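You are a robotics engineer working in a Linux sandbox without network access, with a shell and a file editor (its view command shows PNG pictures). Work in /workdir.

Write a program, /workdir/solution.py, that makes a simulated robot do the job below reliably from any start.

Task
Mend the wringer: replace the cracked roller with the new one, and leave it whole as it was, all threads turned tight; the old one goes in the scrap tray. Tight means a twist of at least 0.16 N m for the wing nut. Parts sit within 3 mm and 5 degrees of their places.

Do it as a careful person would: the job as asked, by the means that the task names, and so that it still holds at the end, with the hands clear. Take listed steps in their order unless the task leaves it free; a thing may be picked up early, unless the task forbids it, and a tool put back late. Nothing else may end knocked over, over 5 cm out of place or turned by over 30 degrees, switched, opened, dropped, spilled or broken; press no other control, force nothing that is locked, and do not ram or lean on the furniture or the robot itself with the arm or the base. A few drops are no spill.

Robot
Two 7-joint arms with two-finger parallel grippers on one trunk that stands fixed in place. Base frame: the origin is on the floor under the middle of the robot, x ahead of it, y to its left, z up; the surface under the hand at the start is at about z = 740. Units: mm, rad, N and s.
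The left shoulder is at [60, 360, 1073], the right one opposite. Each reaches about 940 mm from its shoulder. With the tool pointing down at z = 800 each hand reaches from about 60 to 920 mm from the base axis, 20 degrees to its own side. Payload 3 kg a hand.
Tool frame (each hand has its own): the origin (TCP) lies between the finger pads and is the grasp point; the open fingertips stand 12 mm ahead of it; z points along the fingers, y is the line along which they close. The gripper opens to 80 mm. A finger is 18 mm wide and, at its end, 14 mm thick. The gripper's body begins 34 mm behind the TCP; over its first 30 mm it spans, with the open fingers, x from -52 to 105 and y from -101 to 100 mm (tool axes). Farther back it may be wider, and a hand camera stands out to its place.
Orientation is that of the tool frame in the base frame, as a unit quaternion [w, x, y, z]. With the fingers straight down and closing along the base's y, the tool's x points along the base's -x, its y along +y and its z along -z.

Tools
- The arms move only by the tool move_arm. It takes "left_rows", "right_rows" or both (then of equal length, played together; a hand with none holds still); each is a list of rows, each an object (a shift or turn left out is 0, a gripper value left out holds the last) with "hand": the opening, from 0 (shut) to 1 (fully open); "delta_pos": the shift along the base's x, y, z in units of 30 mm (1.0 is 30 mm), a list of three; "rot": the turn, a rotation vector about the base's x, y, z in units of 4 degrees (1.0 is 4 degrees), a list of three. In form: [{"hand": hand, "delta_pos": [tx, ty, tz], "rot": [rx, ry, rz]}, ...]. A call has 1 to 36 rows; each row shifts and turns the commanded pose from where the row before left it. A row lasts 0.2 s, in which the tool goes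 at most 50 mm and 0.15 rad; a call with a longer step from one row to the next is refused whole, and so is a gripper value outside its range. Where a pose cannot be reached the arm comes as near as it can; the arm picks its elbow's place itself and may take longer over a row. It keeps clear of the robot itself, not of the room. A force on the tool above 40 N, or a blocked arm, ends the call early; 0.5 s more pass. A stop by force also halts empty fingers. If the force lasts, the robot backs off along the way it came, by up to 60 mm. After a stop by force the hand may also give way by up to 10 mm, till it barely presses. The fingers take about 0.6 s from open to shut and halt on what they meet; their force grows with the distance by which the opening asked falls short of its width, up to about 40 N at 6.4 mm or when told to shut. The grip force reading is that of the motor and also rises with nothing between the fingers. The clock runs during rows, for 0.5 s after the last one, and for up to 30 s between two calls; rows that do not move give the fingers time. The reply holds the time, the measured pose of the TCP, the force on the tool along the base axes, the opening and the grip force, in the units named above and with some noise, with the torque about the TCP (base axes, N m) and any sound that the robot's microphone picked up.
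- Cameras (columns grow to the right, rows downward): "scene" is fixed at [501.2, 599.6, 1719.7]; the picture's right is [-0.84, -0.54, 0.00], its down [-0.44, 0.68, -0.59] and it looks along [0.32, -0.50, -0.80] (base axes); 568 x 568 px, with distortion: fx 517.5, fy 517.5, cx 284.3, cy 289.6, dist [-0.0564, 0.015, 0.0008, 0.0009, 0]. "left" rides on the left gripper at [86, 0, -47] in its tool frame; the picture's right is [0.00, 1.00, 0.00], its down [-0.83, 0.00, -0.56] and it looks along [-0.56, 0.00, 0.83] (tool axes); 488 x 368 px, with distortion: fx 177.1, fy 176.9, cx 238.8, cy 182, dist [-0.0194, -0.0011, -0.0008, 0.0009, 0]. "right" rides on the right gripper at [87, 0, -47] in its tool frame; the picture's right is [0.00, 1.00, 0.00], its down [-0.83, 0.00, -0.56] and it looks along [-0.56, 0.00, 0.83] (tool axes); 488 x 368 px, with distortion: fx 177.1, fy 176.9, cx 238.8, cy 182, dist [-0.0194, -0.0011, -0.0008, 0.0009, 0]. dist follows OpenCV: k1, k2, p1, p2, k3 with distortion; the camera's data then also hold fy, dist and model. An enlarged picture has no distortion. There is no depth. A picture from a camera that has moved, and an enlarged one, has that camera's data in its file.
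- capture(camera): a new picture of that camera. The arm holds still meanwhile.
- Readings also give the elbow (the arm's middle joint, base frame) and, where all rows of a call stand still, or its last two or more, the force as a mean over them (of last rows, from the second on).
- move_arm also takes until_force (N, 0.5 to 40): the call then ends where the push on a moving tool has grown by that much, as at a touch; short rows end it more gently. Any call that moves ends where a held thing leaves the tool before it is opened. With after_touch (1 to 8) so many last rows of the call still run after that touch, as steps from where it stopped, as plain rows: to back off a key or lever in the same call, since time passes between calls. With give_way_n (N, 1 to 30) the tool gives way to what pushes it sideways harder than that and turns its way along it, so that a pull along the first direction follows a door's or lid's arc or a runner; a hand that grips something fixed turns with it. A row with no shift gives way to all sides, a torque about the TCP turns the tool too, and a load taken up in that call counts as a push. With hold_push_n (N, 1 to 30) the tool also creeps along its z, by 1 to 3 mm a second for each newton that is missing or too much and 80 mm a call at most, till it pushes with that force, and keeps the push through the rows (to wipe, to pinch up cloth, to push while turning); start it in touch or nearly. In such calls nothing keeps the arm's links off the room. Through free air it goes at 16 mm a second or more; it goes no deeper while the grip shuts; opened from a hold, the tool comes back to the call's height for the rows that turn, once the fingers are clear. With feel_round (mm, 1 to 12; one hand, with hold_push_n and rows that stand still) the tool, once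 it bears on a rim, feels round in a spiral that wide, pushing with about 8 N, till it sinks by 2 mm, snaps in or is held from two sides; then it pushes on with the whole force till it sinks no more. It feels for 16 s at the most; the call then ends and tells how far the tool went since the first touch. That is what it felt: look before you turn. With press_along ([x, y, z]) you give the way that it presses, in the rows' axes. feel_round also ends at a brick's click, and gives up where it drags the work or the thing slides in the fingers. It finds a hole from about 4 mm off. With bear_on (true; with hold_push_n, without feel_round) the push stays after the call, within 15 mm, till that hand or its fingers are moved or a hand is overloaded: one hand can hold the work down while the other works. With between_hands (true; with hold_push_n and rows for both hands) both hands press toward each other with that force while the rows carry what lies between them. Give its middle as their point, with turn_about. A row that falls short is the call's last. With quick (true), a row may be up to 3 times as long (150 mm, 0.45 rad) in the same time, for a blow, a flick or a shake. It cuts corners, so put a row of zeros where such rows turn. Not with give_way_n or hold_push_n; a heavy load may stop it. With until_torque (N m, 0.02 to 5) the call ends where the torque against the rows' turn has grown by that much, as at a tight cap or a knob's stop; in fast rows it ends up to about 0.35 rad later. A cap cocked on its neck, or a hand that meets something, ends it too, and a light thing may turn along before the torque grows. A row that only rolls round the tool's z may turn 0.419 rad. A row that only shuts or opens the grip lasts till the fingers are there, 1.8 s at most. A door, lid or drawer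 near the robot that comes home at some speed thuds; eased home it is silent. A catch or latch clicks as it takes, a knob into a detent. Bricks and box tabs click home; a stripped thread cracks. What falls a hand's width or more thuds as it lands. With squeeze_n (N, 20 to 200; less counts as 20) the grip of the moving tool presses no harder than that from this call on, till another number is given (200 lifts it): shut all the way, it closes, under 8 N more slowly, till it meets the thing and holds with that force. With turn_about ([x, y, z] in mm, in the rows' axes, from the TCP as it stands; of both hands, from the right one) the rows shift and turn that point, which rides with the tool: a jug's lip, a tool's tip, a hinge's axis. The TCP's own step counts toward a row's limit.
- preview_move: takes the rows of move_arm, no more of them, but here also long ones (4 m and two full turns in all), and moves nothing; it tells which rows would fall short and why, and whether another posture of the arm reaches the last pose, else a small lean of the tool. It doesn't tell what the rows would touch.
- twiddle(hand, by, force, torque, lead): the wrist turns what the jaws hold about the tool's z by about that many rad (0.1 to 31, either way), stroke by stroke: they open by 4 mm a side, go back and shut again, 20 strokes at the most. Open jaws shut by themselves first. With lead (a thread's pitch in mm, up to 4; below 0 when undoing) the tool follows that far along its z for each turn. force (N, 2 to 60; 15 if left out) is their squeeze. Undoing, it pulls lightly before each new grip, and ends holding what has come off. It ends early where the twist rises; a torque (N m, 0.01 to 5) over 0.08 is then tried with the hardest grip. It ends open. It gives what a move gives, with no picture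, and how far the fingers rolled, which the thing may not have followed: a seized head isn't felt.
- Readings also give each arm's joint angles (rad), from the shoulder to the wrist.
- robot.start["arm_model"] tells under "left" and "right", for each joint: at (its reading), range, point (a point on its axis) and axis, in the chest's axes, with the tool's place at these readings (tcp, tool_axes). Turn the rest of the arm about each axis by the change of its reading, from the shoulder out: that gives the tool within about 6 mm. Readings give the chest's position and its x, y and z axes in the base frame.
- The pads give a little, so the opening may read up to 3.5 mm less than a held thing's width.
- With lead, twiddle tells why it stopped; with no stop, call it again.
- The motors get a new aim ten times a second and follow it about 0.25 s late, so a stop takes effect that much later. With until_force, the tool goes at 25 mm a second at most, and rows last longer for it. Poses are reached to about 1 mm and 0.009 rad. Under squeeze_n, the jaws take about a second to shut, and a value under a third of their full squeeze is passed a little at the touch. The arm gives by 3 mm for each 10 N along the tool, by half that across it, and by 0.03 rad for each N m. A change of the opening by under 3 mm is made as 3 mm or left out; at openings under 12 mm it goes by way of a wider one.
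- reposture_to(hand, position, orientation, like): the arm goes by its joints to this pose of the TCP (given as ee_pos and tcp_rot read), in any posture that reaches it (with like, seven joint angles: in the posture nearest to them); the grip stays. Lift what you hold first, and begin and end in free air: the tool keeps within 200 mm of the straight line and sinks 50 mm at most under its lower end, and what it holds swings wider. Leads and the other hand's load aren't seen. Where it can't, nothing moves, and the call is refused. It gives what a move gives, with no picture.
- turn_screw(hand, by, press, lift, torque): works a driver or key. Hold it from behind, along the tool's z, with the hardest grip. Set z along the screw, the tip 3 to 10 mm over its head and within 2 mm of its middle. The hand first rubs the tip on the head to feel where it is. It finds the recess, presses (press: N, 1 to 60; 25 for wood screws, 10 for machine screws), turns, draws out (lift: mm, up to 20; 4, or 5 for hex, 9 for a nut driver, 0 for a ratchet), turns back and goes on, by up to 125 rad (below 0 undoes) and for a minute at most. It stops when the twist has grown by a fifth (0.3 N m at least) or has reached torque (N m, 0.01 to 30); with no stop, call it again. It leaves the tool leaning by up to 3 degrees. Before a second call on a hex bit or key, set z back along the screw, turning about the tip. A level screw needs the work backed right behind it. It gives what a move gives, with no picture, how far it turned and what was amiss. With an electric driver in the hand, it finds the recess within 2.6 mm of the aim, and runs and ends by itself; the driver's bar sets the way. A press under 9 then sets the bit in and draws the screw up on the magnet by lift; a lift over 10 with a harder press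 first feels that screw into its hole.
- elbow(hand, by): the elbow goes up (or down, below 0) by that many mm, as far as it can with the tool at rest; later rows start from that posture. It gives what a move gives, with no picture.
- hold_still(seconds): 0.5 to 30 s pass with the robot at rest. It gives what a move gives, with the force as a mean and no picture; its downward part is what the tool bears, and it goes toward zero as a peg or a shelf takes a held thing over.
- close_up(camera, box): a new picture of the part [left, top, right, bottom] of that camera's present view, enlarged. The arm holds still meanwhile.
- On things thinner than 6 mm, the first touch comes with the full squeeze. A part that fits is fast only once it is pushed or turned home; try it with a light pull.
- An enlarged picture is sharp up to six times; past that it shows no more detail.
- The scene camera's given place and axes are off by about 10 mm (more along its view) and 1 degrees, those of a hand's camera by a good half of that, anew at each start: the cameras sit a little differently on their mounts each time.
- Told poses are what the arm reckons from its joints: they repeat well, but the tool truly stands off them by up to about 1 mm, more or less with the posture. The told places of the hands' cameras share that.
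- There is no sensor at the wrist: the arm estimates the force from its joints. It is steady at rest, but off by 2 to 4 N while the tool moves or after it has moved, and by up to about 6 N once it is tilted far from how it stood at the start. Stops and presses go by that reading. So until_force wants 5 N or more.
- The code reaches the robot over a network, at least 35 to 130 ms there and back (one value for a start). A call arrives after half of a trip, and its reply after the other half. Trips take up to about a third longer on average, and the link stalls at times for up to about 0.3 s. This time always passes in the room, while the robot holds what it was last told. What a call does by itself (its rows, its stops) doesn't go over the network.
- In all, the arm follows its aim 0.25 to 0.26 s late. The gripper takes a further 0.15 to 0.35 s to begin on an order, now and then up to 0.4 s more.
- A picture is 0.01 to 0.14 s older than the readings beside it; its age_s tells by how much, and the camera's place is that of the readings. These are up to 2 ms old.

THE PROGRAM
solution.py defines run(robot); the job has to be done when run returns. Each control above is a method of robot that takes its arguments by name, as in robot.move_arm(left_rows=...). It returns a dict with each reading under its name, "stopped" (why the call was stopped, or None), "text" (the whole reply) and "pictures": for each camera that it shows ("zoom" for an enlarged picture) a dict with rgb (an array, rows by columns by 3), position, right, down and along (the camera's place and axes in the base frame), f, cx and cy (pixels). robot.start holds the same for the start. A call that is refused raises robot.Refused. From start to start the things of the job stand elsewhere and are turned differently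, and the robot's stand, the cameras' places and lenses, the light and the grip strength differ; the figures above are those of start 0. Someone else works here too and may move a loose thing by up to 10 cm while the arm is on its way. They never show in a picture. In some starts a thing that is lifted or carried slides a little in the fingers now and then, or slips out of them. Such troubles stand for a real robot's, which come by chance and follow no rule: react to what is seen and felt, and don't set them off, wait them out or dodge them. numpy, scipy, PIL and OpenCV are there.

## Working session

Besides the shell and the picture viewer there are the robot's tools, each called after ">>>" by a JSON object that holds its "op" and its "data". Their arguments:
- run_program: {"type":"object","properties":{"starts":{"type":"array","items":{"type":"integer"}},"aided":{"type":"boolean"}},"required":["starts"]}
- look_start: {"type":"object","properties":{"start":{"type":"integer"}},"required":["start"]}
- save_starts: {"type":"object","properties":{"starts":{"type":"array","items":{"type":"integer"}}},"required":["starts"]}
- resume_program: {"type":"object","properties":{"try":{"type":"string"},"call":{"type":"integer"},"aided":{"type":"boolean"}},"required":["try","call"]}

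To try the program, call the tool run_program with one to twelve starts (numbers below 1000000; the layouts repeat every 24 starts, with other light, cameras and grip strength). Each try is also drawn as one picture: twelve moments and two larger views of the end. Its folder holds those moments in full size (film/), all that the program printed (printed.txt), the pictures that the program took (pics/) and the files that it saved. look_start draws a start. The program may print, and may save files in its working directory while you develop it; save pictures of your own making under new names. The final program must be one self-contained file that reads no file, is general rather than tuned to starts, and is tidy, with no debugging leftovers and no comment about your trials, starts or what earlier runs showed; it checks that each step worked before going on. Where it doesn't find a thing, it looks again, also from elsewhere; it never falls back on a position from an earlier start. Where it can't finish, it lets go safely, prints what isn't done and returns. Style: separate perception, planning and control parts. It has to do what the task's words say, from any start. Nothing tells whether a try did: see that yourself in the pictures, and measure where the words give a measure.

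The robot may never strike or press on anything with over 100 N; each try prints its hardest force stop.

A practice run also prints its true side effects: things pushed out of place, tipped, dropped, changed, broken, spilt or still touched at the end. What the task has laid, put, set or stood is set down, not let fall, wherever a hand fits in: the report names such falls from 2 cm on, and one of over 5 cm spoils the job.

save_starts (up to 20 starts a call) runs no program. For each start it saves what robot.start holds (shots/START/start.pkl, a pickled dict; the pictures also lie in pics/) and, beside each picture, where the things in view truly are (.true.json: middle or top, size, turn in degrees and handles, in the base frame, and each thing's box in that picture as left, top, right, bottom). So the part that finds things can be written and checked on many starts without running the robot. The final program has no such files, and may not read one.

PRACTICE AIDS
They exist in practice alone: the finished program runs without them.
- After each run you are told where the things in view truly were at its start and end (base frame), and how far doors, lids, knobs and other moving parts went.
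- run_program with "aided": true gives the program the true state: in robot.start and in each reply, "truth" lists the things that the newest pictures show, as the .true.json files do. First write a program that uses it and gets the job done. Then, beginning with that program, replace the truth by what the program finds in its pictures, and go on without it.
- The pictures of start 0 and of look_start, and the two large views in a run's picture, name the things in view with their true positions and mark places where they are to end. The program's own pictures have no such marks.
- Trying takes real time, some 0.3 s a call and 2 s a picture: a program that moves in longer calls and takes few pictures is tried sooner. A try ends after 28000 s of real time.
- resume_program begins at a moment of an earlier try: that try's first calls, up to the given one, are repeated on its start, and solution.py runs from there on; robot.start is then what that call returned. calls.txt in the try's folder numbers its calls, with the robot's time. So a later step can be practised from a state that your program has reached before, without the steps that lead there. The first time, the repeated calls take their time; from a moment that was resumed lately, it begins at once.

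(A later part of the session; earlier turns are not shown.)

```bash
cd /workdir; cat src/5_control.py src/2_parts.py
```

```text
# ======================================================================================
# Control
# ======================================================================================

ROW_MM, ROW_DEGREES, MOST_ROWS, FULL_OPENING = 30.0, 4.0, 36, 80.0


class Robot:
    """The robot's tools, its newest readings and its two arms."""

    def __init__(self, tools):
        self.tools, self.readings = tools, dict(tools.start)
        self.left, self.right = Arm(self, "left"), Arm(self, "right")
        self.arms = (self.left, self.right)

    def call(self, tool, **arguments):
        try:
            reply = getattr(self.tools, tool)(**arguments)
        except self.tools.Refused as refusal:
            raise Setback(f"{tool} was refused: {refusal}") from refusal
        self.readings.update(reply)
        return reply

    def other(self, arm):
        return self.right if arm is self.left else self.left

    def scene(self):
        return View(self.call("capture", camera="scene")["pictures"]["scene"], Mount())


class Arm:
    """One arm with its fingers, its camera and the part that it carries.

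    `aim` is the pose that it is commanded to, and `grip` the pose of its load in the tool.
    """

    def __init__(self, robot, name):
        self.robot, self.name = robot, name
        start = robot.readings
        shoulder = start["chest position"] + start["arm_model"][name]["point"][0] @ np.array(start["chest axes"])
        self.reach = Reach(shoulder)
        picture = start["pictures"][name]
        self.lens = View(picture, Mount())
        self.told_camera = inverse(self.pose) @ self.lens.told
        self.aim = self.pose
        self.load = self.hold = self.grip = None

    def reading(self, key):
        return np.array(self.robot.readings[f"{self.name}_{key}"], float)

    @property
    def pose(self):
        return make_pose(self.reading("ee_pos"), Rotation.from_quat(np.roll(self.reading("tcp_rot"), -1)).as_matrix())

    @property
    def gap(self):
        return float(self.reading("finger_gap"))

    @property
    def camera(self):
        """The camera's true pose in the tool."""
        return self.told_camera @ self.lens.mount.pose

    def hand(self):
        return Thing(hand_shape(round(self.gap)), self.pose)

    def look(self, points=None):
        """A picture from this hand, enlarged round the points if there are any."""
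        pixels = []
        if points is not None:
            self.lens.told = self.pose @ self.told_camera
            pixels, inside = self.lens.project(points)
            pixels = pixels[inside]
        if len(pixels):
            half = np.maximum(0.55 * np.ptp(pixels, axis=0) + 8, self.lens.size / 11)
            middle = (pixels.min(0) + pixels.max(0)) / 2
            corners = np.clip([middle - half, middle + half], 0, self.lens.size)
            picture = self.robot.call("close_up", camera=self.name, box=corners.astype(int).ravel().tolist())
        else:
            picture = self.robot.call("capture", camera=self.name)
        hands = [Thing(hand_front(round(self.gap) + 2), self.pose), self.robot.other(self).hand()]
        return View(next(iter(picture["pictures"].values())), self.lens.mount, hands)

    def rows(self, poses):
        rows = [{"delta_pos": ((place_of(after) - place_of(before)) / ROW_MM).tolist(),
                 "rot": (to_twist(after @ inverse(before))[3:] / ROW_DEGREES).tolist()}
                for before, after in itertools.pairwise([self.aim, *poses])]
        return {f"{self.name}_rows": rows}

    def can_follow(self, stops):
        preview = self.robot.call("preview_move", **self.rows(self.reach.path([self.aim, *stops], 150, 30)))
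        return "would meet" not in preview["text"]

    def play(self, poses, **until):
        """Goes through poses, one in each row; tells whether the force or torque in `until` ended that."""
        for first in range(0, len(poses), MOST_ROWS):
            part = poses[first:first + MOST_ROWS]
            stopped = self.robot.call("move_arm", **self.rows(part), **until)["stopped"]
            strayed = separation(self.pose, part[-1]) > 9
            self.aim = self.pose if stopped or strayed else part[-1]
            for arm in self.robot.arms:
                arm.follow_load()
            if stopped and until and "asked" in stopped:
                return True
            if stopped or strayed:
                raise Setback(stopped or f"the {self.name} hand fell short")
        return False

    def follow_load(self):
        part = self.load
        if part:
            part.pose = self.pose @ self.grip
            if self.gap < 2:
                self.load, part.lost = None, True
                raise Setback(f"the {part.name} slipped out of the fingers")

    def move(self, *stops, step=40.0):
        """Moves through free air, which also shows how far the arm stands off its aim."""
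        self.play([*self.reach.path([self.aim, *stops], step, min(step, 8)), stops[-1]])
        self.aim = blend(self.aim, self.pose, 0.4)

    def feel(self, target, force=7.0):
        """Moves slowly; tells whether a touch ended the move."""
        return self.play(self.reach.line(self.aim, target, 4, 4), until_force=force)

    def rise(self, height):
        self.move(raised(self.aim, height), step=20)

    def roll(self, angle, pitch=0.0, step=23.0, **until):
        """Turns the tool about its own axis, counter-clockwise from above, along a thread."""
        angles = np.linspace(0, angle, int(np.ceil(abs(angle) / step)) + 1)[1:]
        return self.play([backed(self.aim, pitch * each / 360) @ turn(Z, -each) for each in angles], **until)

    def set_fingers(self, opening, **limit):
        self.robot.call("move_arm", **{f"{self.name}_rows": [{"hand": opening / FULL_OPENING}]}, **limit)

    def open(self, opening):
        self.load = None
        if abs(self.gap - opening) > 3:
            self.set_fingers(opening)

    def close(self, width, gently=False):
        """Shuts the fingers; tells whether they met something of that width, or gently, anything at all."""
        self.set_fingers(0, squeeze_n=20 if gently else 200)
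        return (6 if gently else width - 4.5) < self.gap < width + 3

    def is_anchored(self):
        """Tugs gently at what the fingers hold; tells whether that kept the hand down."""
        aim, height = self.aim, self.pose[2, 3]
        self.play(2 * [raised(aim, 4)])
        if self.pose[2, 3] > height + 2.5:
            return False
        self.play([aim])
        return True

    def twist_felt(self):
        """The torque about the vertical, at rest."""
        self.robot.call("hold_still", seconds=0.5)
        return self.reading("ft_torque")[2]


# ======================================================================================
# The things of the job
# ======================================================================================

TABLE_HEIGHT = 740.0
BOTH = (1, -1)
LYING = turn(Y, 90)
STUD_X, STUD_TOP = 134.0, 182.0
THREAD_PITCH = 1.25

FRAME = Shape(
    [box((-160, 160), (-45, 45), (0, 16)), cylinder(22, (-100, 100), shift(z=60) @ LYING)]
    + [solid for end in BOTH for solid in (
        box((end * 124, end * 144), (-28, 28), (16.3, 140)),
        box((end * 102, end * 124), (-28, 28), (16.3, 96)),
        cylinder(4, (140, STUD_TOP - 0.7), shift(end * STUD_X)))]
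    + [solid for end in BOTH for side in BOTH for solid in (
        box((end * 106, end * 124), (side * 15.5, side * 28), (96, 140)),
        box((end * 102, end * 106), (side * 9, side * 28), (96, 140)))])
CRANK = Shape([box((-175, -145), (-9, 9), (12, 68)), box((-240, -170), (-14, 14), (6, 38))])


@dataclass(frozen=True, eq=False)
class Kind:
    """What is known of a sort of part."""

    shape: Shape
    tint: tuple                 # weights of log red, green and blue by which it stands out from the table
    patch: tuple                # length, width and height of the area that shows this tint from above
    rests: tuple = (0,)         # the rolls about its x axis at which it can lie on the table
    rights_at: float = 8.0      # the greatest roll from which it safely rocks back upright
    width: float = 0.0          # between the fingers
    grip_heights: tuple = ()    # of the grasp point above its origin, the best first
    entry: float = 0.0          # how far above its seat it is clear of the wringer
    round: bool = False
    rim: Shape = None           # what shows in pictures, if its shape does not


ROLLER_SHAPE = Shape([cylinder(22, (-100, 100), LYING), cylinder(8, (-122, 122), LYING)])
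NEW_ROLLER, OLD_ROLLER = (
    Kind(ROLLER_SHAPE, tint, (200, 42, 22), width=44, grip_heights=(1, 4, 7), entry=58, round=True)
    for tint in ((0, 0.2, 0.8), (0, 1.5, -1)))
YOKE = Kind(
    Shape([box((-107, 107), (-11, 11), (7, 23))]
          + [box((end * 107, end * 123), (-13, 13), (-23, 23)) for end in BOTH]),
    (1.6, -0.9, -0.3), (246, 22, 35), rests=(0, 90, 180), rights_at=13, width=22, grip_heights=(14,), entry=28)
BAR = Kind(
    Shape([box((-152, 152), (-17, 17), (-8, 8))]
          + [cylinder(5, (8.25, 8.26), shift(end * STUD_X)) for end in BOTH]),
    (1, 0.5, -0.6), (304, 34, 16), width=34, grip_heights=(5, 7.5), entry=24)
NUT = Kind(
    Shape([cylinder(9, (-11, 0)), cylinder(4.6, (0.25, 0.26))]
          + [prism([(7, -8.5), (18.2, -2.9), (21.2, 9.4), (13.2, 11.3), (7, -0.5)], (-2, 2),
                   turn(Z, angle) @ turn(X, 90)) for angle in (0, 180)]),
    (-1.2, 2.6, -1), (20, 14, 11), rests=(0, 90, 122), rights_at=38, width=18, grip_heights=(1.8, 3.2, 4.6), entry=7)
TRAY = Kind(
    Shape([box((-133, 133), (side * 47.5, side * 49.5), (0, 24)) for side in BOTH]
          + [box((end * 142.5, end * 144.5), (-38, 38), (0, 24)) for end in BOTH]),
    (-1, 0, 1), (286, 96, 18), rim=Shape([prism(rounded_rectangle(290, 100, 14), (23, 24))]))
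RACK = Kind(Shape([box((-75, 75), (-72, 72), (0, 8))]), (1, 0.5, -0.6), (146, 146, 8))


class Part(Thing):
    """A loose thing. Its seat is its pose in the wringer's frame when that is whole."""

    def __init__(self, name, kind, seat=None):
        super().__init__(kind.shape, None)
        self.name, self.kind, self.seat = name, kind, seat
        self.outline = kind.rim or kind.shape
        self.lost = False


class World:
    """Everything that has been found so far."""

    def __init__(self):
        self.frame, self.crank = Thing(FRAME, None), Thing(CRANK, None)
        self.nuts = [Part(f"{name} wing nut", NUT, shift(end * STUD_X, 0, 186))
                     for name, end in (("left", 1), ("right", -1))]
        self.bar = Part("pressure bar", BAR, shift(z=166))
        self.yoke = Part("bearing yoke", YOKE, shift(z=135))
        self.old_roller = Part("cracked roller", OLD_ROLLER, shift(z=104))
        self.new_roller = Part("new roller", NEW_ROLLER, shift(z=104))
        self.tray = Part("scrap tray", TRAY)
        self.rack = Part("rack", RACK)
        self.built_in = [*self.nuts, self.bar, self.yoke, self.old_roller]
        self.table = None
        self.kept_free = []

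    @property
    def table_height(self):
        return TABLE_HEIGHT if self.frame.pose is None else self.frame.pose[2, 3]

    def things(self, *without):
        every = [self.frame, self.crank, *self.built_in, self.new_roller, self.tray, self.rack]
        return [thing for thing in every if thing.pose is not None and thing not in without]

    def whole_wringer(self):
        """The shape of the wringer as it stands at first."""
        return Shape(FRAME.prisms + [transform(part.seat, solid)
                                     for part in self.built_in for solid in part.shape.prisms])

    def set_wringer(self, pose):
        self.frame.pose = self.crank.pose = pose
        for part in self.built_in:
            part.pose = self.seat_of(part)

    def seat_of(self, part):
        return self.frame.pose @ part.seat

    def floors(self, part):
        """The heights of the level faces that a part may have come to lie on."""
        over_bar = part.kind is NUT and self.is_seated(self.bar) and part.gap_to(self.bar) < 90
        return [self.table_height] + ([self.bar.pose[2, 3] + 8] if over_bar else [])

    def destinations(self, part):
        """The poses that will do for a part at the end, the best first."""
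        if part is self.old_roller:
            return [self.tray.pose @ shift(x, 0, 26) for x in (0, 10, -10)]
        return [self.seat_of(part) @ turn(Z, angle) for angle in ((0, 60, 120) if part.kind is NUT else (0,))]

    def is_seated(self, part):
        if part.seat is None:
            return False
        error = inverse(self.seat_of(part)) @ part.pose
        askew = angle_between(np.abs(error[:3, 0]), X) > 2.5 or (slant(error) > 4.5 and not part.kind.round)
        return np.linalg.norm(place_of(error) * (0.5, 1, 1)) < 2.8 and not askew

    def on_stud(self, nut):
        x, y, z = place_of(nut.pose) - place_of(self.seat_of(nut))
        return np.hypot(x, y) < 4 and -3 < z < NUT.entry + 3 and slant(nut.pose) < 10

    def is_aside(self, part):
        """Whether a part lies clear of the wringer and of the tray."""
        low = part.bottom() < self.table_height + 12
        return low and min(part.gap_to(self.frame), part.gap_to(self.tray)) > 2 and not self.in_tray(part)

    def in_tray(self, part):
        return bool((np.abs(transform(inverse(self.tray.pose), part.points())) < (146, 51, 54)).all())
```

```bash
cd /workdir; cat src/3_perception.py
```

```text
# ======================================================================================
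# Perception
# ======================================================================================

GOOD_SUPPORT = 0.58


class Mount:
    """How a camera truly sits, relative to its told pose."""

    def __init__(self, pose=np.eye(4)):
        self.pose = pose


def told_pose(picture):
    axes = np.c_[picture["right"], picture["down"], picture["along"]]
    return make_pose(picture["position"], Rotation.from_matrix(axes).as_matrix())


class View:
    """A picture as a pinhole image in logarithmic colours, with the hands that stood in it."""

    def __init__(self, picture, mount, hands=()):
        self.f, self.centre = picture["f"], np.array([picture["cx"], picture["cy"]])
        rgb = picture["rgb"]
        if "dist" in picture:
            lenses = [np.array([[self.f, 0, self.centre[0]], [0, fy, self.centre[1]], [0, 0, 1]])
                      for fy in (picture["fy"], self.f)]
            rgb = cv2.undistort(rgb, lenses[0], np.array(picture["dist"], float), None, lenses[1])
        self.colours = cv2.GaussianBlur(np.log(rgb.astype(np.float32) + 30), (0, 0), 0.7)
        self.size = np.array(rgb.shape[1::-1])
        self.told, self.mount, self.hands = told_pose(picture), mount, list(hands)

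    @property
    def pose(self):
        return self.told @ self.mount.pose

    def project(self, points):
        """The pixels of base-frame points, and whether they lie inside the picture."""
        local = transform(inverse(self.pose), points)
        pixels = self.centre + self.f * local[..., :2] / np.maximum(local[..., 2:], 1e-3)
        return pixels, (local[..., 2] > 15) & ((pixels > 3) & (pixels < self.size - 4)).all(-1)

    def sees(self, points, things=()):
        seen = self.project(points)[1]
        for thing in [*self.hands, *things]:
            if seen.any():
                seen[seen] = ~thing.hides(place_of(self.pose), points[seen])
        return seen

    def sample(self, pixels):
        """The colours at a two-dimensional array of pixels."""
        return cv2.remap(self.colours, np.clip(pixels, -9, 9999).astype(np.float32), None,
                         cv2.INTER_LINEAR, borderMode=cv2.BORDER_REPLICATE)

    def tint_map(self, grid, tint, scenery=()):
        """The tint at a grid of points, with NaN where they are not seen."""
        values = self.sample(self.project(grid)[0]) @ np.float32(tint)
        return np.where(self.sees(grid, scenery), values, np.nan)


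class Edges:
    """The edges that a thing should show in a view, and the colour steps found across them."""

    FAINTEST = 0.05

    def __init__(self, view, thing, others):
        self.view, self.thing = view, thing
        eye = place_of(view.pose)
        nearest = max(thing.distance(eye), 40)
        points, steps = thing.shape.outline(transform(inverse(thing.pose), eye), np.clip(6 * nearest / view.f, 0.8, 6))
        seen = view.sees(transform(thing.pose, points), others)
        self.points, steps = points[seen], steps[seen]
        self.to_camera = inverse(view.pose) @ thing.pose
        self.seen_from_camera = transform(self.to_camera, self.points)
        self.scales = view.f / self.seen_from_camera[:, 2]
        self.pixels = view.project(transform(thing.pose, self.points))[0]
        along = view.project(transform(thing.pose, self.points + steps))[0] - self.pixels
        self.lengths = np.minimum(np.linalg.norm(along, axis=1), 10)
        self.tangents = unit(along)
        self.normals = self.tangents[:, ::-1] * [1, -1]

    def spreads(self, doubt):
        """A doubt in mm, as pixels at each point."""
        return np.clip(doubt * self.scales, 1.2, 30)

    def strengths(self, reach):
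        """Offsets along the normals in half pixels, and how strong the colour step is at each."""
        offsets = np.arange(-2 * reach - 2, 2 * reach + 3) / 2
        lines = self.pixels[:, None] + offsets[:, None] * self.normals[:, None]
        colours = sum(self.view.sample(lines + aside * self.tangents[:, None]) for aside in (-1.5, 0, 1.5)) / 3
        return offsets[2:-2], np.linalg.norm(colours[:, 4:] - colours[:, :-4], axis=2)

    def match(self, spreads):
        """For each point, the offset of the likeliest colour step, and how clear that is (0 to 1)."""
        offsets, strength = self.strengths(int(2.5 * spreads.max()) + 1)
        offsets, before, middle, after = offsets[1:-1], strength[:, :-2], strength[:, 1:-1], strength[:, 2:]
        peaks = (middle >= before) & (middle > after) & (middle > self.FAINTEST)
        likelihood = peaks * np.sqrt(middle) * np.exp(-0.5 * (offsets / spreads[:, None]) ** 2)
        best = np.arange(len(middle)), likelihood.argmax(1)
        bend = np.minimum(before[best] - 2 * middle[best] + after[best], -1e-6)
        found = offsets[best[1]] + np.clip((before[best] - after[best]) / bend / 4, -0.5, 0.5)
        return found, peaks[best] * np.minimum(middle[best] / 0.2, 1)

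    def jacobians(self):
        """How the points move along their normals with a twist of the thing, and of the camera."""
        seen = self.seen_from_camera
        rate = np.c_[self.normals, -(self.normals * seen[:, :2]).sum(1) / seen[:, 2]] * self.scales[:, None]
        local = rate @ self.to_camera[:3, :3]
        return np.c_[local, np.radians(np.cross(self.points, local))], -np.c_[rate, np.radians(np.cross(seen, rate))]


def freedom(mm, degrees):
    """Standard deviations of a pose along and about its own axes."""
    return np.r_[np.broadcast_to(mm, 3), np.broadcast_to(degrees, 3)].astype(float)


def level_freedom(pose, mm, degrees):
    """The same, from standard deviations along a pose's heading, across it and upward."""
    shares = (turn(Z, -heading(pose)) @ pose)[:3, :3].T ** 2
    return np.sqrt(np.r_[shares @ np.square(mm), shares @ np.square(degrees)])


def visible_edges(views, things, scenery):
    found = [Edges(view, thing, [*things, *scenery]) for view in views for thing in things]
    return [edges for edges in found if len(edges.points)]


def align(views, things, free, doubt, scenery=(), rounds=8):
    """Moves the things and mounts in `free` until the things' edges lie on those in the views.

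    `free` maps each of them to the standard deviations of its present pose, `doubt` is how far
    off the edges may be at first, and `scenery` is what may hide them.
    """
    slots = {item: slice(6 * k, 6 * k + 6) for k, item in enumerate(free)}
    priors = {item: item.pose for item in free}
    stiffness = 1 / np.concatenate(list(free.values())) ** 2
    for reach in np.geomspace(doubt, 0.3, rounds):
        terms = []
        for edges in visible_edges(views, things, scenery):
            spreads = edges.spreads(reach)
            offsets, clarity = edges.match(spreads)
            rows = np.zeros((len(offsets), len(stiffness)))
            for item, jacobian in zip((edges.thing, edges.view.mount), edges.jacobians()):
                if item in slots:
                    rows[:, slots[item]] = jacobian
            terms.append((rows, offsets, spreads, clarity * edges.lengths / 8))
        if not terms:
            return
        rows, offsets, spreads, weights = map(np.concatenate, zip(*terms))
        drift = np.concatenate([to_twist(inverse(priors[item]) @ item.pose) for item in free])
        step = np.zeros(len(stiffness))
        for tolerance in (2, 1, 0.7, 0.5, 0.5):
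            misfit = (offsets - rows @ step) / (tolerance * spreads)
            weighted = rows.T * weights * (1.2 / spreads) / (1 + misfit ** 2) ** 2
            step = np.linalg.solve(weighted @ rows + np.diag(stiffness), weighted @ offsets - stiffness * drift)
        for item, slot in slots.items():
            item.pose = item.pose @ from_twist(step[slot])


def support(views, things, scenery=(), tolerance=0.3):
    """The share of the things' visible outline that lies on edges in the views."""
    total = matched = 0.0
    for edges in visible_edges(views, things, scenery):
        spreads = edges.spreads(tolerance)
        offsets, clarity = edges.match(spreads)
        total += edges.lengths.sum()
        matched += (edges.lengths * np.sqrt(clarity) * (np.abs(offsets) < spreads)).sum()
    return matched / max(total, 150)


def scan(views, thing, leeway, scenery):
    """Moves a thing, within its leeway, to where most colour steps meet its outline."""
    found = visible_edges(views, [thing], scenery)
    if not found:
        return
    rates = np.concatenate([edges.jacobians()[0] for edges in found])
    reach = int(np.clip(4 * np.linalg.norm(rates * leeway, axis=1).mean(), 5, 90))
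    gains = np.concatenate([np.tanh(edges.strengths(reach)[1] / 0.3) * edges.lengths[:, None] for edges in found])
    few = slice(None, None, len(rates) // 400 + 1)
    rates, gains = rates[few], np.float32(gains[few])
    random = np.random.default_rng(0)
    elite = random.normal(size=(40, 6)) * 1.3 * leeway
    for _ in range(7):
        spread = elite - elite.mean(0)
        twists = np.r_[elite, elite.mean(0) + random.normal(size=(1500, len(elite))) @ spread / 5.5]
        blur = max(0.3 * (spread @ rates.T).std(0).mean(), 1)
        soft = cv2.GaussianBlur(gains, (int(6 * blur) | 1, 1), blur)
        columns = np.clip(np.rint(2 * (twists @ rates.T + reach)).astype(int), 0, 4 * reach)
        scores = soft[np.arange(len(rates)), columns].sum(1) * (1 - 0.005 * ((twists / leeway) ** 2).sum(1))
        elite = twists[np.argsort(-scores)[:40]]
    thing.pose = thing.pose @ from_twist(elite[0])


def best_fit(views, shape, guesses, leeway, scenery=()):
    """Fits a shape from each of several poses; gives the best pose and its support."""
    fits = [(-np.inf, None, 0.0)]
    for guess, scans in itertools.product(guesses, (0, 2)):
        thing = Thing(shape, guess)
        for share in (1, 0.4)[:scans]:
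            scan(views, thing, share * leeway, scenery)
        align(views, [thing], {thing: leeway}, 1.5, scenery, rounds=6)
        quality = support(views, [thing], scenery, 0.3 if len(views) == 1 else 0.55)
        excess = np.maximum(np.abs(to_twist(inverse(guess) @ thing.pose)) / leeway - 2.2, 0)
        fits.append((quality - min(0.06 * excess @ excess, 0.15), thing.pose, quality))
    return max(fits, key=lambda fit: fit[0])[1:]


def level_grid(centre, radius, height, cell):
    axis = np.arange(-radius, radius + cell / 2, cell)
    xs, ys = np.meshgrid(centre[0] + axis, centre[1] + axis)
    return np.dstack([xs, ys, np.full(xs.shape, height)])


def peaks_of(scores, apart, count):
    """The indices of the highest local maxima of a map."""
    tops = np.argwhere((scores == cv2.dilate(scores, np.ones((apart, apart), np.uint8))) & (scores > 0))
    return sorted(map(tuple, tops), key=lambda index: -scores[index])[:count]


def patch_masks(length, width, cell, angle):
    """Averaging masks for a turned rectangle, and for a strip beside each of its four sides."""
    gap = 4 + 0.1 * width
    grid = level_grid((0, 0), cell * np.ceil((np.hypot(length, width) / 2 + gap + 12) / cell), 0, cell)
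    x, y = np.moveaxis(transform(turn(Z, -angle), grid)[..., :2], -1, 0)
    along, across = np.abs(x) < length / 2, np.abs(y) < width / 2
    masks = [along & across]
    masks += [along & (np.abs(side * y - width / 2 - gap - 5) < 5) for side in BOTH]
    masks += [across & (np.abs(end * x - length / 2 - gap - 5) < 5) for end in BOTH]
    return [np.float32(mask / mask.sum()) for mask in masks]


def spot(view, kind, centre, radius, floor, scenery, count=3):
    """Places and headings on a level floor at which a part's tint stands out as its outline would."""
    length, width, height = kind.patch
    cell = min(4.0, width / 7)
    grid = level_grid(centre, radius + length / 2, floor + height, cell)
    tint = view.tint_map(grid, kind.tint, scenery)
    unseen = np.isnan(tint)
    if unseen.all():
        return []
    tint[unseen] = np.median(tint[~unseen])
    angles = np.arange(0, 180, np.clip(np.degrees(0.6 * width / length), 4, 20))
    scores = []
    for angle in angles:
        inside, *around = [cv2.filter2D(tint, -1, mask) for mask in patch_masks(length, width, cell, angle)]
        scores.append(inside - (np.mean(around, axis=0) + np.max(around, axis=0)) / 2)
    best, which = np.max(scores, axis=0), np.argmax(scores, axis=0)
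    return [shift(*grid[index][:2], floor) @ turn(Z, angles[which[index]])
            for index in peaks_of(best, int(40 / cell) | 1, count) if best[index] > 0.1]


def spot_wringer(views):
    """Poses at which the wringer may stand: where two green posts rise at the right distance."""
    cell, heights = 5, TABLE_HEIGHT + np.arange(30, 140, 20)
    column = 0
    for height in heights:
        grid = level_grid((700, 0), 450, height, cell)
        green = np.array([view.tint_map(grid, (-1, 1, 0)) for view in views])
        votes = np.where(np.isnan(green), 0.25, np.clip(green / 0.15 - 0.9, 0, 1))
        column = column + np.float32(votes.min(0) * ((~np.isnan(green)).sum(0) > 1))
    column = cv2.GaussianBlur(column, (0, 0), 2)
    posts = [(column[index], grid[index][:2]) for index in peaks_of(column, 9, 6)]
    guesses = []
    for (strength, first), (other_strength, second) in itertools.combinations(posts, 2):
        span = (first - second) * np.sign(first[1] - second[1])
        if abs(np.linalg.norm(span) - 246) < 45:
            pose = shift(*(first + second) / 2, TABLE_HEIGHT) @ turn(Z, np.degrees(np.arctan2(span[1], span[0])))
            guesses.append((strength * other_strength, pose))
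    return [pose for _, pose in sorted(guesses, key=lambda guess: -guess[0])[:3]]


class TableTop:
    """Where the wood of the table top shows, and where its left and right sides are."""

    CELL = 6

    def __init__(self, views, frame):
        self.grid = level_grid(place_of(frame.pose), 900, frame.pose[2, 3], self.CELL)
        distance = frame.distance(self.grid)
        votes = np.zeros(distance.shape, np.float32)
        for view in views:
            warmth = view.tint_map(self.grid, (1, -1.35, 0.35))
            beside = warmth[(distance > 40) & (distance < 140) & ~np.isnan(warmth)]
            if len(beside) > 200:
                votes += np.nan_to_num(np.clip(warmth - np.percentile(beside, 65) + 0.08, -0.04, 0.06))
        wood = cv2.morphologyEx(np.uint8(cv2.GaussianBlur(votes, (0, 0), 1) > 0.005), cv2.MORPH_OPEN, np.ones((7, 7)))
        labels = cv2.connectedComponents(wood | (distance < 60))[1]
        top = labels == labels.flat[distance.argmin()]
        near = top[:, np.abs(self.grid[0, :, 0] - frame.pose[0, 3]) < 150]
        ys = np.where(near, self.grid[:, :1, 1], np.nan)[:, near.any(0)]
        self.sides = np.median(np.nanmin(ys, axis=0)), np.median(np.nanmax(ys, axis=0))
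        top = binary_fill_holes(top)
        self.to_edge = self.CELL * (distance_transform_edt(top) - distance_transform_edt(~top))

    def cells(self, points):
        index = np.rint((points[..., :2] - self.grid[0, 0, :2]) / self.CELL)
        return np.clip(index, 0, len(self.grid) - 1).astype(np.int32)

    def margin(self, point):
        """How far a point lies inside the table's edges; negative outside."""
        column, row = self.cells(point)
        return self.to_edge[row, column]

    def room(self, taken):
        """A map of the distance from the things in `taken`, each with its margin."""
        free = np.ones(self.to_edge.shape, np.uint8)
        for thing, margin in taken:
            outline = cv2.convexHull(self.cells(thing.points()))
            cv2.fillConvexPoly(free, outline, 0)
            cv2.polylines(free, [outline], True, 0, int(2 * margin / self.CELL) + 1)
        return self.CELL * distance_transform_edt(free)


def calibrate(views, wringer, mount):
    """Finds a camera's mount and the wringer's pose from views all round it; gives their support."""
    fits = [(view, *best_fit([view], wringer.shape, [wringer.pose], freedom(10, (0.6, 0.6, 1)))) for view in views]
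    good = [(view, pose) for view, pose, quality in fits if quality > GOOD_SUPPORT]
    if len(good) < 4:
        return 0.0
    rows = np.concatenate([np.c_[np.eye(3), -view.pose[:3, :3]] for view, _ in good])
    solution = np.linalg.lstsq(rows, np.concatenate([place_of(pose) for _, pose in good]), rcond=None)[0]
    wringer.pose = shift(*solution[:3]) @ turn(Z, np.median([heading(pose) for _, pose in good]))
    mount.pose = mount.pose @ shift(*solution[3:])
    views = [view for view, _ in good]
    align(views, [wringer], {wringer: freedom(3, (0.1, 0.1, 1)), mount: freedom(4, 0.8)}, 3, rounds=10)
    return support(views, [wringer])
```

```bash
cd /workdir; cat src/1_geometry.py; cat harness.py; cat ed.py; cat t2.py; cat dev.py
```

```text
"""Mend a wringer: take it apart, swap the cracked roller for the new one, and build it up again.

Lengths are in mm and angles in degrees. A pose is a 4 x 4 matrix in the base frame. In a
part's own frame, x runs along the part and z points up.
"""
import functools
import itertools
from dataclasses import dataclass

import cv2
import numpy as np
from scipy.ndimage import binary_fill_holes, distance_transform_edt
from scipy.spatial.transform import Rotation


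class Setback(Exception):
    """An attempt went wrong, and may be made again."""


class Failure(Exception):
    """The job cannot be finished."""


# ======================================================================================
# Geometry
# ======================================================================================

X, Y, Z = np.eye(3)


def make_pose(position, rotation):
    pose = np.eye(4)
    pose[:3, :3], pose[:3, 3] = rotation, position
    return pose


def shift(x=0.0, y=0.0, z=0.0):
    return make_pose((x, y, z), np.eye(3))


def from_twist(twist):
    return make_pose(twist[:3], Rotation.from_rotvec(twist[3:], degrees=True).as_matrix())


def to_twist(pose):
    return np.r_[pose[:3, 3], Rotation.from_matrix(pose[:3, :3]).as_rotvec(degrees=True)]


def turn(axis, angle):
    return from_twist(np.r_[0, 0, 0, angle * axis])


def inverse(pose):
    return make_pose(-pose[:3, :3].T @ pose[:3, 3], pose[:3, :3].T)


def transform(pose, points):
    return np.asarray(points, float) @ pose[:3, :3].T + pose[:3, 3]


def place_of(pose):
    return pose[:3, 3].copy()


def blend(first, second, share):
    return first @ from_twist(share * to_twist(inverse(first) @ second))


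def raised(pose, height):
    return shift(z=height) @ pose


def backed(tool, distance):
    return tool @ shift(z=-distance)


def heading(pose):
    """The direction of a pose's x axis, seen from above."""
    return np.degrees(np.arctan2(pose[1, 0], pose[0, 0]))


def angle_between(first, second):
    return np.degrees(np.arccos(np.clip(first @ second, -1, 1)))


def slant(pose):
    return angle_between(pose[:3, 2], Z)


def separation(first, second):
    return np.linalg.norm(place_of(first) - place_of(second))


def wrap(angle, period=360.0):
    return (angle + period / 2) % period - period / 2


def unit(vectors):
    return vectors / np.maximum(np.linalg.norm(vectors, axis=-1, keepdims=True), 1e-9)


def prism(polygon, span, pose=np.eye(4)):
    """The two rings of corners of a convex, counter-clockwise polygon drawn out along z."""
    return transform(pose, [np.c_[polygon, np.full(len(polygon), z)] for z in span])


def box(xs, ys, zs):
    (x0, x1), (y0, y1) = sorted(xs), sorted(ys)
    return prism([(x0, y0), (x1, y0), (x1, y1), (x0, y1)], zs)


def cylinder(radius, span, pose=np.eye(4)):
    angles = np.linspace(0, 2 * np.pi, 32, endpoint=False)
    return prism(radius * np.c_[np.cos(angles), np.sin(angles)], span, pose)


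def rounded_rectangle(length, width, radius):
    centres = np.array([(1, 1), (-1, 1), (-1, -1), (1, -1)]) * (length / 2 - radius, width / 2 - radius)
    angles = np.radians(90 * np.arange(4)[:, None] + np.linspace(0, 90, 5))
    return (centres[:, None] + radius * np.dstack([np.cos(angles), np.sin(angles)])).reshape(-1, 2)


class Shape:
    """A union of prisms, kept as the planes of their faces and as their edges."""

    def __init__(self, prisms, grain=12):
        self.prisms = prisms
        normals, anchors, starts, ends, faces, self.first_faces = [], [], [], [], [], []
        for bottom, top in prisms:
            first, count = len(normals), len(bottom)
            this, after = np.arange(count), np.roll(np.arange(count), -1)
            up = unit(top[0] - bottom[0])
            self.first_faces.append(first)
            normals += [*unit(np.cross(bottom[after] - bottom, up)), -up, up]
            anchors += [*bottom, bottom[0], top[0]]
            starts += [*bottom, *top, *bottom[after]]
            ends += [*bottom[after], *top[after], *top[after]]
            faces += [*(first + np.c_[np.tile(this, 3), np.r_[np.repeat([count, count + 1], count), after]])]
        self.normals, self.starts, self.faces = np.array(normals), np.array(starts), np.array(faces)
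        self.offsets = (self.normals * anchors).sum(1)
        self.spans = np.array(ends) - self.starts
        self.sharp = (self.normals[self.faces[:, 0]] * self.normals[self.faces[:, 1]]).sum(1) < 0.85
        self.skeleton = np.r_[self.starts[::2], self.edge_points(self.sharp, grain)[0]]
        self.radius = np.linalg.norm(self.starts, axis=1).max()

    def bottom(self, pose):
        return transform(pose, self.starts)[:, 2].min()

    def resting(self, roll):
        """The pose in which the shape, rolled about its x axis, touches the plane z = 0."""
        return raised(turn(X, roll), -self.bottom(turn(X, roll)))

    def distances(self, points):
        """About how far each point lies outside each prism; negative inside."""
        return np.maximum.reduceat(points @ self.normals.T - self.offsets, self.first_faces, axis=-1)

    def edge_points(self, chosen, spacing):
        """Points along the chosen edges, each with the stretch of edge that it stands for."""
        starts, spans = self.starts[chosen], self.spans[chosen]
        counts = np.ceil(np.linalg.norm(spans, axis=1) / spacing).astype(int)
        edge = np.repeat(np.arange(len(counts)), counts)
        index = np.arange(counts.sum()) - np.repeat(np.cumsum(counts) - counts, counts)
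        steps = spans[edge] / counts[edge, None]
        return starts[edge] + steps * (index[:, None] + 0.5), steps

    def outline(self, eye, spacing):
        """Points on the silhouette and the creases that face an eye, but not on seams."""
        facing = (self.normals @ eye > self.offsets)[self.faces]
        points, steps = self.edge_points((facing[:, 0] != facing[:, 1]) | (self.sharp & facing[:, 0]), spacing)
        alone = (self.distances(points) < 0.2).sum(1) == 1
        return points[alone], steps[alone]

    def hides(self, eye, points):
        """Which points lie behind the shape, seen from an eye."""
        rate = ((points - eye) @ self.normals.T).astype(np.float32)
        rate[np.abs(rate) < 1e-6] = 1e-6
        crossing = (self.offsets - 0.15 - self.normals @ eye).astype(np.float32) / rate
        enter = np.maximum.reduceat(np.where(rate < 0, crossing, 0), self.first_faces, axis=1)
        leave = np.minimum.reduceat(np.where(rate > 0, crossing, 1), self.first_faces, axis=1)
        return (enter < np.minimum(leave, 1)).any(1)


class Thing:
    """A shape and where it is."""

    def __init__(self, shape, pose):
        self.shape, self.pose = shape, pose

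    def points(self):
        return transform(self.pose, self.shape.skeleton)

    def bottom(self):
        return self.shape.bottom(self.pose)

    def distance(self, points):
        return self.shape.distances(transform(inverse(self.pose), points)).min(-1)

    def hides(self, eye, points):
        to_local = inverse(self.pose)
        return self.shape.hides(transform(to_local, eye), transform(to_local, points))

    def gap_to(self, other):
        """About how much room there is between two things; exact only when it is small."""
        apart = separation(self.pose, other.pose) - self.shape.radius - other.shape.radius
        if apart > 30:
            return apart
        return min(self.distance(other.points()).min(), other.distance(self.points()).min())


# ---- development harness (not part of the final program) ----
import sys, pickle, time, traceback, os
from PIL import Image
np.set_printoptions(precision=1,suppress=True,linewidth=200)
RESUME=None
_S={'calls':0,'pic':0,'truth':{}}
def _f(p): return f"[{p[0,3]:.1f} {p[1,3]:.1f} {p[2,3]:.1f}|{heading(p):.1f} p{np.degrees(np.arcsin(p[2,0])):.1f} r{np.degrees(np.arcsin(p[2,1])):.1f}]"
def _overlay(v,things,scenery):
    im=np.clip(np.exp(v.colours)-30,0,255).astype(np.uint8)
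    for e in visible_edges([v],things,scenery):
        s=e.spreads(.3); o,c=e.match(s)
        for p,oo,cc,ss in zip(e.pixels,o,c,s):
            cv2.circle(im,tuple(map(int,np.round(p*16))),12,(0,255,255) if cc>0 and abs(oo)<ss else (255,0,255),-1,cv2.LINE_AA,4)
    return im[::-1,::-1]
_call=Robot.call
def _logcall(self,tool,**a):
    r=_call(self,tool,**a); _S['calls']+=1
    for t in r.get('truth') or []: _S['truth'].setdefault(t['name'],{})[t['centre'][1]>_S.get('y0',0) if t['name']=='wing nut' else 0]=t
    if tool=='move_arm':
        h='left' if 'left_rows' in a else 'right'; arm=getattr(self,h); ex=''
        for ln in r['text'].split('\n'):
            if 'sound' in ln or 'heard' in ln or 'reach' in ln: ex+=' !!'+ln[:110]
        print(f"  .{_S['calls']} t{r['time_s']:.0f} {h[0]} n{len(a[h+'_rows'])} {place_of(arm.pose)} y{tool_yaw(arm.pose):.1f} F{arm.reading('force')} Tz{arm.reading('ft_torque')[2]:.2f} g{arm.gap} j7={arm.reading('joint angles')[6]:.2f} {(r['stopped'] or '')[:150]}{ex}")
    if tool=='preview_move' and ('short' in r['text'] or _S.get('pv',0)<1): _S['pv']=1; print('  preview',[k for k in r if k!='text'],r['text'][:330].replace('\n',' '))
    if tool=='hold_still': print('  . still',r['left_ft_torque'][2],r['right_ft_torque'][2])
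    return r
Robot.call=_logcall
_bf=best_fit
def best_fit(views,shape,guesses,leeway,scenery=()):
    t0=time.process_time(); p,q=_bf(views,shape,guesses,leeway,scenery); _S['pic']+=1; n=_S['pic']
    name={id(k.rim or k.shape):nm for nm,k in (('roller',NEW_ROLLER),('yoke',YOKE),('bar',BAR),('nut',NUT),('tray',TRAY),('rack',RACK))}.get(id(shape),'wringer')
    who=sys._getframe(1).f_code.co_name; who=sys._getframe(3).f_code.co_name if who=='match' else who
    if p is not None:
        print(f"  fit{n} {who} {name} q={q:.2f} {_f(p)} from {_f(guesses[0])} n{len(guesses)} {time.process_time()-t0:.1f}s")
        if who not in('calibrate','fit_spotted','first_look') or q<0.6 and name=='wringer':
            Image.fromarray(np.concatenate([_overlay(v,[Thing(shape,p)],scenery) for v in views],1)).save(f'fit{n}.jpg',quality=90)
            def light(v):
                w=object.__new__(View); w.__dict__.update(v.__dict__); w.colours=v.colours.astype(np.float16); w.hands=[(t.shape.prisms,t.pose) for t in v.hands]; w.mount=v.mount.pose; return w.__dict__
            pickle.dump(([light(v) for v in views],name,guesses,leeway,[(t.shape.prisms,t.pose) for t in scenery],p,q),open(f'fit{n}.pkl','wb'))
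    return p,q
_cal=calibrate
def calibrate(views,wringer,mount):
    q=_cal(views,wringer,mount); print(f'CAL q={q:.2f}',_f(wringer.pose),np.round(to_twist(mount.pose),2).tolist()); return q
def _state(job):
    w=job.world
    return dict(calls=_S['calls'],poses=[t.pose for t in _all(w)],table=w.table and w.table.__dict__,mounts=[a.lens.mount.pose for a in job.robot.arms],
                studs=[job.studs.get(n) for n in w.nuts],start=_S['start'],kept=w.kept_free)
def _all(w): return [w.frame,*w.built_in,w.new_roller,w.tray,w.rack,w.crank]
_persist=Job.persist
def _logpersist(self,name,step,part):
    k=_S['k']=_S.get('k',-1)+1
    if RESUME and k<RESUME[1]: return
    if STOP and k>=STOP: return
    print(f"STEP {k} {name} call {_S['calls']} t={self.robot.readings['time_s']}")
    if k: pickle.dump(_state(self),open(f'state{k}.pkl','wb'))
    _persist(self,name,step,part)
    _S['y0']=self.world.frame.pose[1,3]
    if part is not None:
        nm='wing nut' if part.kind is NUT else part.name
        print('   done',_f(part.pose),'truth',[(t['centre'],t['yaw'],t['tilt']) for t in _S['truth'].get(nm,{}).values()])
Job.persist=_logpersist
STOP=None
SEQ=None
DRILL=None
_steps=Job.steps
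def _seqsteps(self):
    s=_steps(self); return [s[k] for k in SEQ] if SEQ else s
Job.steps=_seqsteps
_play=Arm.play
def _drillplay(self,poses,**until):
    part=self.load
    if DRILL and part and len(poses)>4 and sys._getframe(2).f_code.co_name in('travel','view_from') and _S.get('dropped')!=_S['k']:
        rng=_S.setdefault('rng',np.random.default_rng(int(abs(_S['start']['left_ee_pos'][0]*10+_S['start']['right_ee_pos'][1]*1e4))+DRILL[2]))
        if rng.random()<DRILL[part.kind is not NUT]/100:
            _S['dropped']=_S['k']; n=rng.integers(2,len(poses)-1)
            _play(self,poses[:n]); print('DRILL drop',part.name,_f(part.pose))
            tw=poses[n]@turn(X,rng.uniform(-8,8))@turn(Y,rng.uniform(-8,8)) if part.kind is NUT else poses[n]
            rows=self.rows([poses[n-1],poses[n-1],poses[n-1],blend(poses[n-1],tw,.34),blend(poses[n-1],tw,.67),tw]); rows[self.name+'_rows'][0]['hand']=(self.gap+16)/80
            try: self.robot.call('move_arm',**rows)
            except Setback as e: print('drill',e)
            self.aim=self.pose; self.set_fingers(0); self.follow_load()
            poses=poses[n:]
    return _play(self,poses,**until)
Arm.play=_drillplay
def run(robot):
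    out=sys.stdout; sys.stdout=open('log.txt','w',buffering=1)
    try:
        if RESUME:
            st=pickle.load(open(f'/workdir/runs/{RESUME[0]}/state{RESUME[1]}.pkl','rb')); now=dict(robot.start)
            class P:
                start=st['start']
                def __getattr__(s,k): return getattr(robot,k)
            job=Job(P()); job.robot.readings.update(now); _S['calls']=st['calls']; _S['start']=st['start']
            for t,p in zip(_all(job.world),st['poses']): t.pose=p
            job.world.table=object.__new__(TableTop); job.world.table.__dict__.update(st['table'])
            for a,m in zip(job.robot.arms,st['mounts']): a.lens.mount.pose=m
            for a in job.robot.arms: a.aim=a.pose
            job.world.kept_free=st.get('kept',[])
            job.studs={n:s for n,s in zip(job.world.nuts,st['studs']) if s is not None}
        else:
            _S['start']=dict(robot.start); job=Job(robot)
        job.run()
    except Exception:
        traceback.print_exc(file=sys.stdout); print('CRASH')
    sys.stdout=out
    for ln in open('log.txt'):
        if ln.startswith(('Setback','Stopped','The ','CRASH','DRILL')): print(ln.rstrip()[:200])
def sub(f,a,b):
    f={'1':'src/1_geometry.py','2':'src/2_parts.py','3':'src/3_perception.py','4':'src/4_planning.py','5':'src/5_control.py','6':'src/6_job.py'}.get(f,f)
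    s=open(f).read(); assert s.count(a)==1,(f,a,s.count(a)); open(f,'w').write(s.replace(a,b))
def between(f,a,b,new):
    f={'1':'src/1_geometry.py','2':'src/2_parts.py','3':'src/3_perception.py','4':'src/4_planning.py','5':'src/5_control.py','6':'src/6_job.py'}.get(f,f)
    s=open(f).read(); assert s.count(a)==1,(f,a,s.count(a)); i=s.index(a); j=s.index(b,i+1) if b else len(s); open(f,'w').write(s[:i]+new+s[j:])
# offline planning check on all layouts
exec(open('/workdir/dev.py').read())
class T0(TableTop):
    def __init__(s,c):
        s.grid=level_grid(c,900,740,6); g=s.grid-[c[0],c[1],0]
        s.to_edge=6*cv2.distanceTransform(np.uint8((g[...,0]>-210)&(g[...,0]<300)&(abs(g[...,1])<670)),cv2.DIST_L2,5); s.sides=(c[1]-670,c[1]+670)
def setup(s):
    L=layout(s); w=World(); c=L['pressure bar']['centre']; w.set_wringer(shift(c[0],c[1],740)@turn(Z,90)); w.table=T0(c)
    t=L['new roller']; w.new_roller.pose=shift(*t['centre'])@turn(Z,t['yaw']); t=L['scrap']; w.tray.pose=shift(*t['top'][:2],740)@turn(Z,t['yaw']); w.rack.pose=shift(c[0]+38,c[1]+318,740)
    team=[]; team+=[Planner(Reach(np.array([60,sg*360.,1073])),w,team) for sg in (1,-1)]
    return w,dict(zip('lr',team)),c
def move(w,P,c,part,deliver):
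    out=''
    for _ in range(4):
        pl={h:P[h].grasp(part,deliver) for h in P}; h=min(pl,key=lambda h:pl[h][0]+0.05*abs(part.pose[1,3]-P[h].reach.shoulder[1])); cost,hold,pose=pl[h]
        if hold is None: return out+'NONE '
        g=inverse(hold.pose); out+=f"{h}{cost:.0f}"+(f"[o{g[0,3]:.0f} t{tool_tilt(pose@hold.pose):.0f}]" if hold.cost>0 or tool_tilt(pose@hold.pose)>1 else '')
        if not hold.lifts:
            way=P[h].slide(part,pose@hold.pose,hold.opening,P[h].clear_slides(part))[1]; part.pose=shift(*way)@part.pose; out+=f"~{way[:2].round()}"; continue
        goal=P[h].arrival(part,g)[1] if deliver and hold.delivers else None
        if goal is not None: part.pose=goal; return out+' '
        p=P[h].parking(part,g,hold.opening)[1]
        if p is None: return out+'NOPARK '
        out+=f"({p[0,3]-c[0]:.0f},{p[1,3]-c[1]:.0f},{heading(p):.0f}"+(f" res{slant(p):.0f} t{tool_tilt(p@hold.pose):.0f})" if slant(p)>1 and not part.kind.round else ')')
        rest=0 if part.kind.round or slant(p)<(40 if part.kind is NUT else 19) else 90
        part.pose=shift(*p[:2,3],740)@turn(Z,heading(p))@part.shape.resting(rest)
        if not deliver: return out+' '
    return out+'LOOP '
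if sys.argv[0].endswith('t2.py'):
  for s in map(int,sys.argv[1:]) if sys.argv[1:] else range(24):
    t0=time.time(); w,P,c=setup(s); w.kept_free=P['l'].regrasp_places(); out=f'{s} K{np.round(w.kept_free[0][:2,3]-c[:2])} '
    for part in w.built_in[:4]: out+=move(w,P,c,part,False)
    out+='| '
    for part in (w.old_roller,w.new_roller,w.yoke,w.bar,*w.nuts): out+=move(w,P,c,part,True)
    print(out,'%.0fs'%(time.time()-t0),flush=True)
import pickle, sys, glob, time, json
from PIL import Image
for _f in sorted(glob.glob('/workdir/src/[0-9]*.py')): exec(compile(open(_f).read(),_f,'exec'))
np.set_printoptions(precision=2,suppress=True,linewidth=200)
def tool_of(l,h):
    w,x,y,z=l[h+'_tcp_rot']; return make_pose(l[h+'_ee_pos'],Rotation.from_quat([x,y,z,w]).as_matrix())
def _fing(gap):
    g=gap/2
    return Shape([box((-52,38),(-101,101),(-64,-34))]+[prism([(g+1,12),(g+1,-34),(g+34,-34),(g+30,-14),(g+18,12)],(-10,10),turn(Z,90*s)@turn(X,90)) for s in (1,-1)])
def loadview(f,mount,h):
    d=pickle.load(open(f,'rb')); l=d[2]
    v=View(d[0],mount,[Thing(_fing(l[h+'_finger_gap']),tool_of(l,h))]); v.name=f; v.l=l; v.truth=d[1].get('truth'); return v
def overlay(v,things,scenery=(),sc=1,rot=True):
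    im=np.clip(np.exp(v.colours)-30,0,255).astype(np.uint8); im=cv2.resize(im,None,fx=sc,fy=sc,interpolation=cv2.INTER_CUBIC)
    for e in visible_edges([v],things,scenery):
        s=e.spreads(.3); o,c=e.match(s)
        for p,oo,cc,ss in zip(e.pixels,o,c,s):
            q=np.round(((p+.5)*sc-.5)*16).astype(int)
            cv2.circle(im,tuple(map(int,q)),12,(0,255,255) if cc>0 and abs(oo)<ss else (255,0,255),-1,cv2.LINE_AA,4)
    return np.ascontiguousarray(im[::-1,::-1]) if rot else im
def montage(ims,cols,out):
    h=max(i.shape[0] for i in ims); w=max(i.shape[1] for i in ims); M=np.zeros((h*((len(ims)+cols-1)//cols),w*cols,3),np.uint8)
    for k,i in enumerate(ims): M[h*(k//cols):h*(k//cols)+i.shape[0],w*(k%cols):w*(k%cols)+i.shape[1]]=i
    Image.fromarray(M).save(out)
def layout(s):
    th={}
    for c in ['scene','left','right']:
        for t in json.load(open(f'/workdir/shots/{s%24}/pics/000_{c}.true.json'))['things']: th[t['name']]=t
    return th
def loadfit(run,n):
    vs,name,guesses,leeway,scen,p,q=pickle.load(open(f'/workdir/runs/{run}/fit{n}.pkl','rb')); views=[]
    for d in vs:
        v=object.__new__(View); v.__dict__.update(d); v.colours=v.colours.astype(np.float32); v.hands=[Thing(Shape(a),b) for a,b in v.hands]; v.mount=Mount(v.mount); views.append(v)
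    return views,guesses,leeway,[Thing(Shape(a),b) for a,b in scen],p,q
def F(p): return f"[{p[0,3]:.1f} {p[1,3]:.1f} {p[2,3]:.1f}|{heading(p):.1f} p{np.degrees(np.arcsin(p[2,0])):.1f} t{angle_between(p[:3,2],Z):.1f}]"
```

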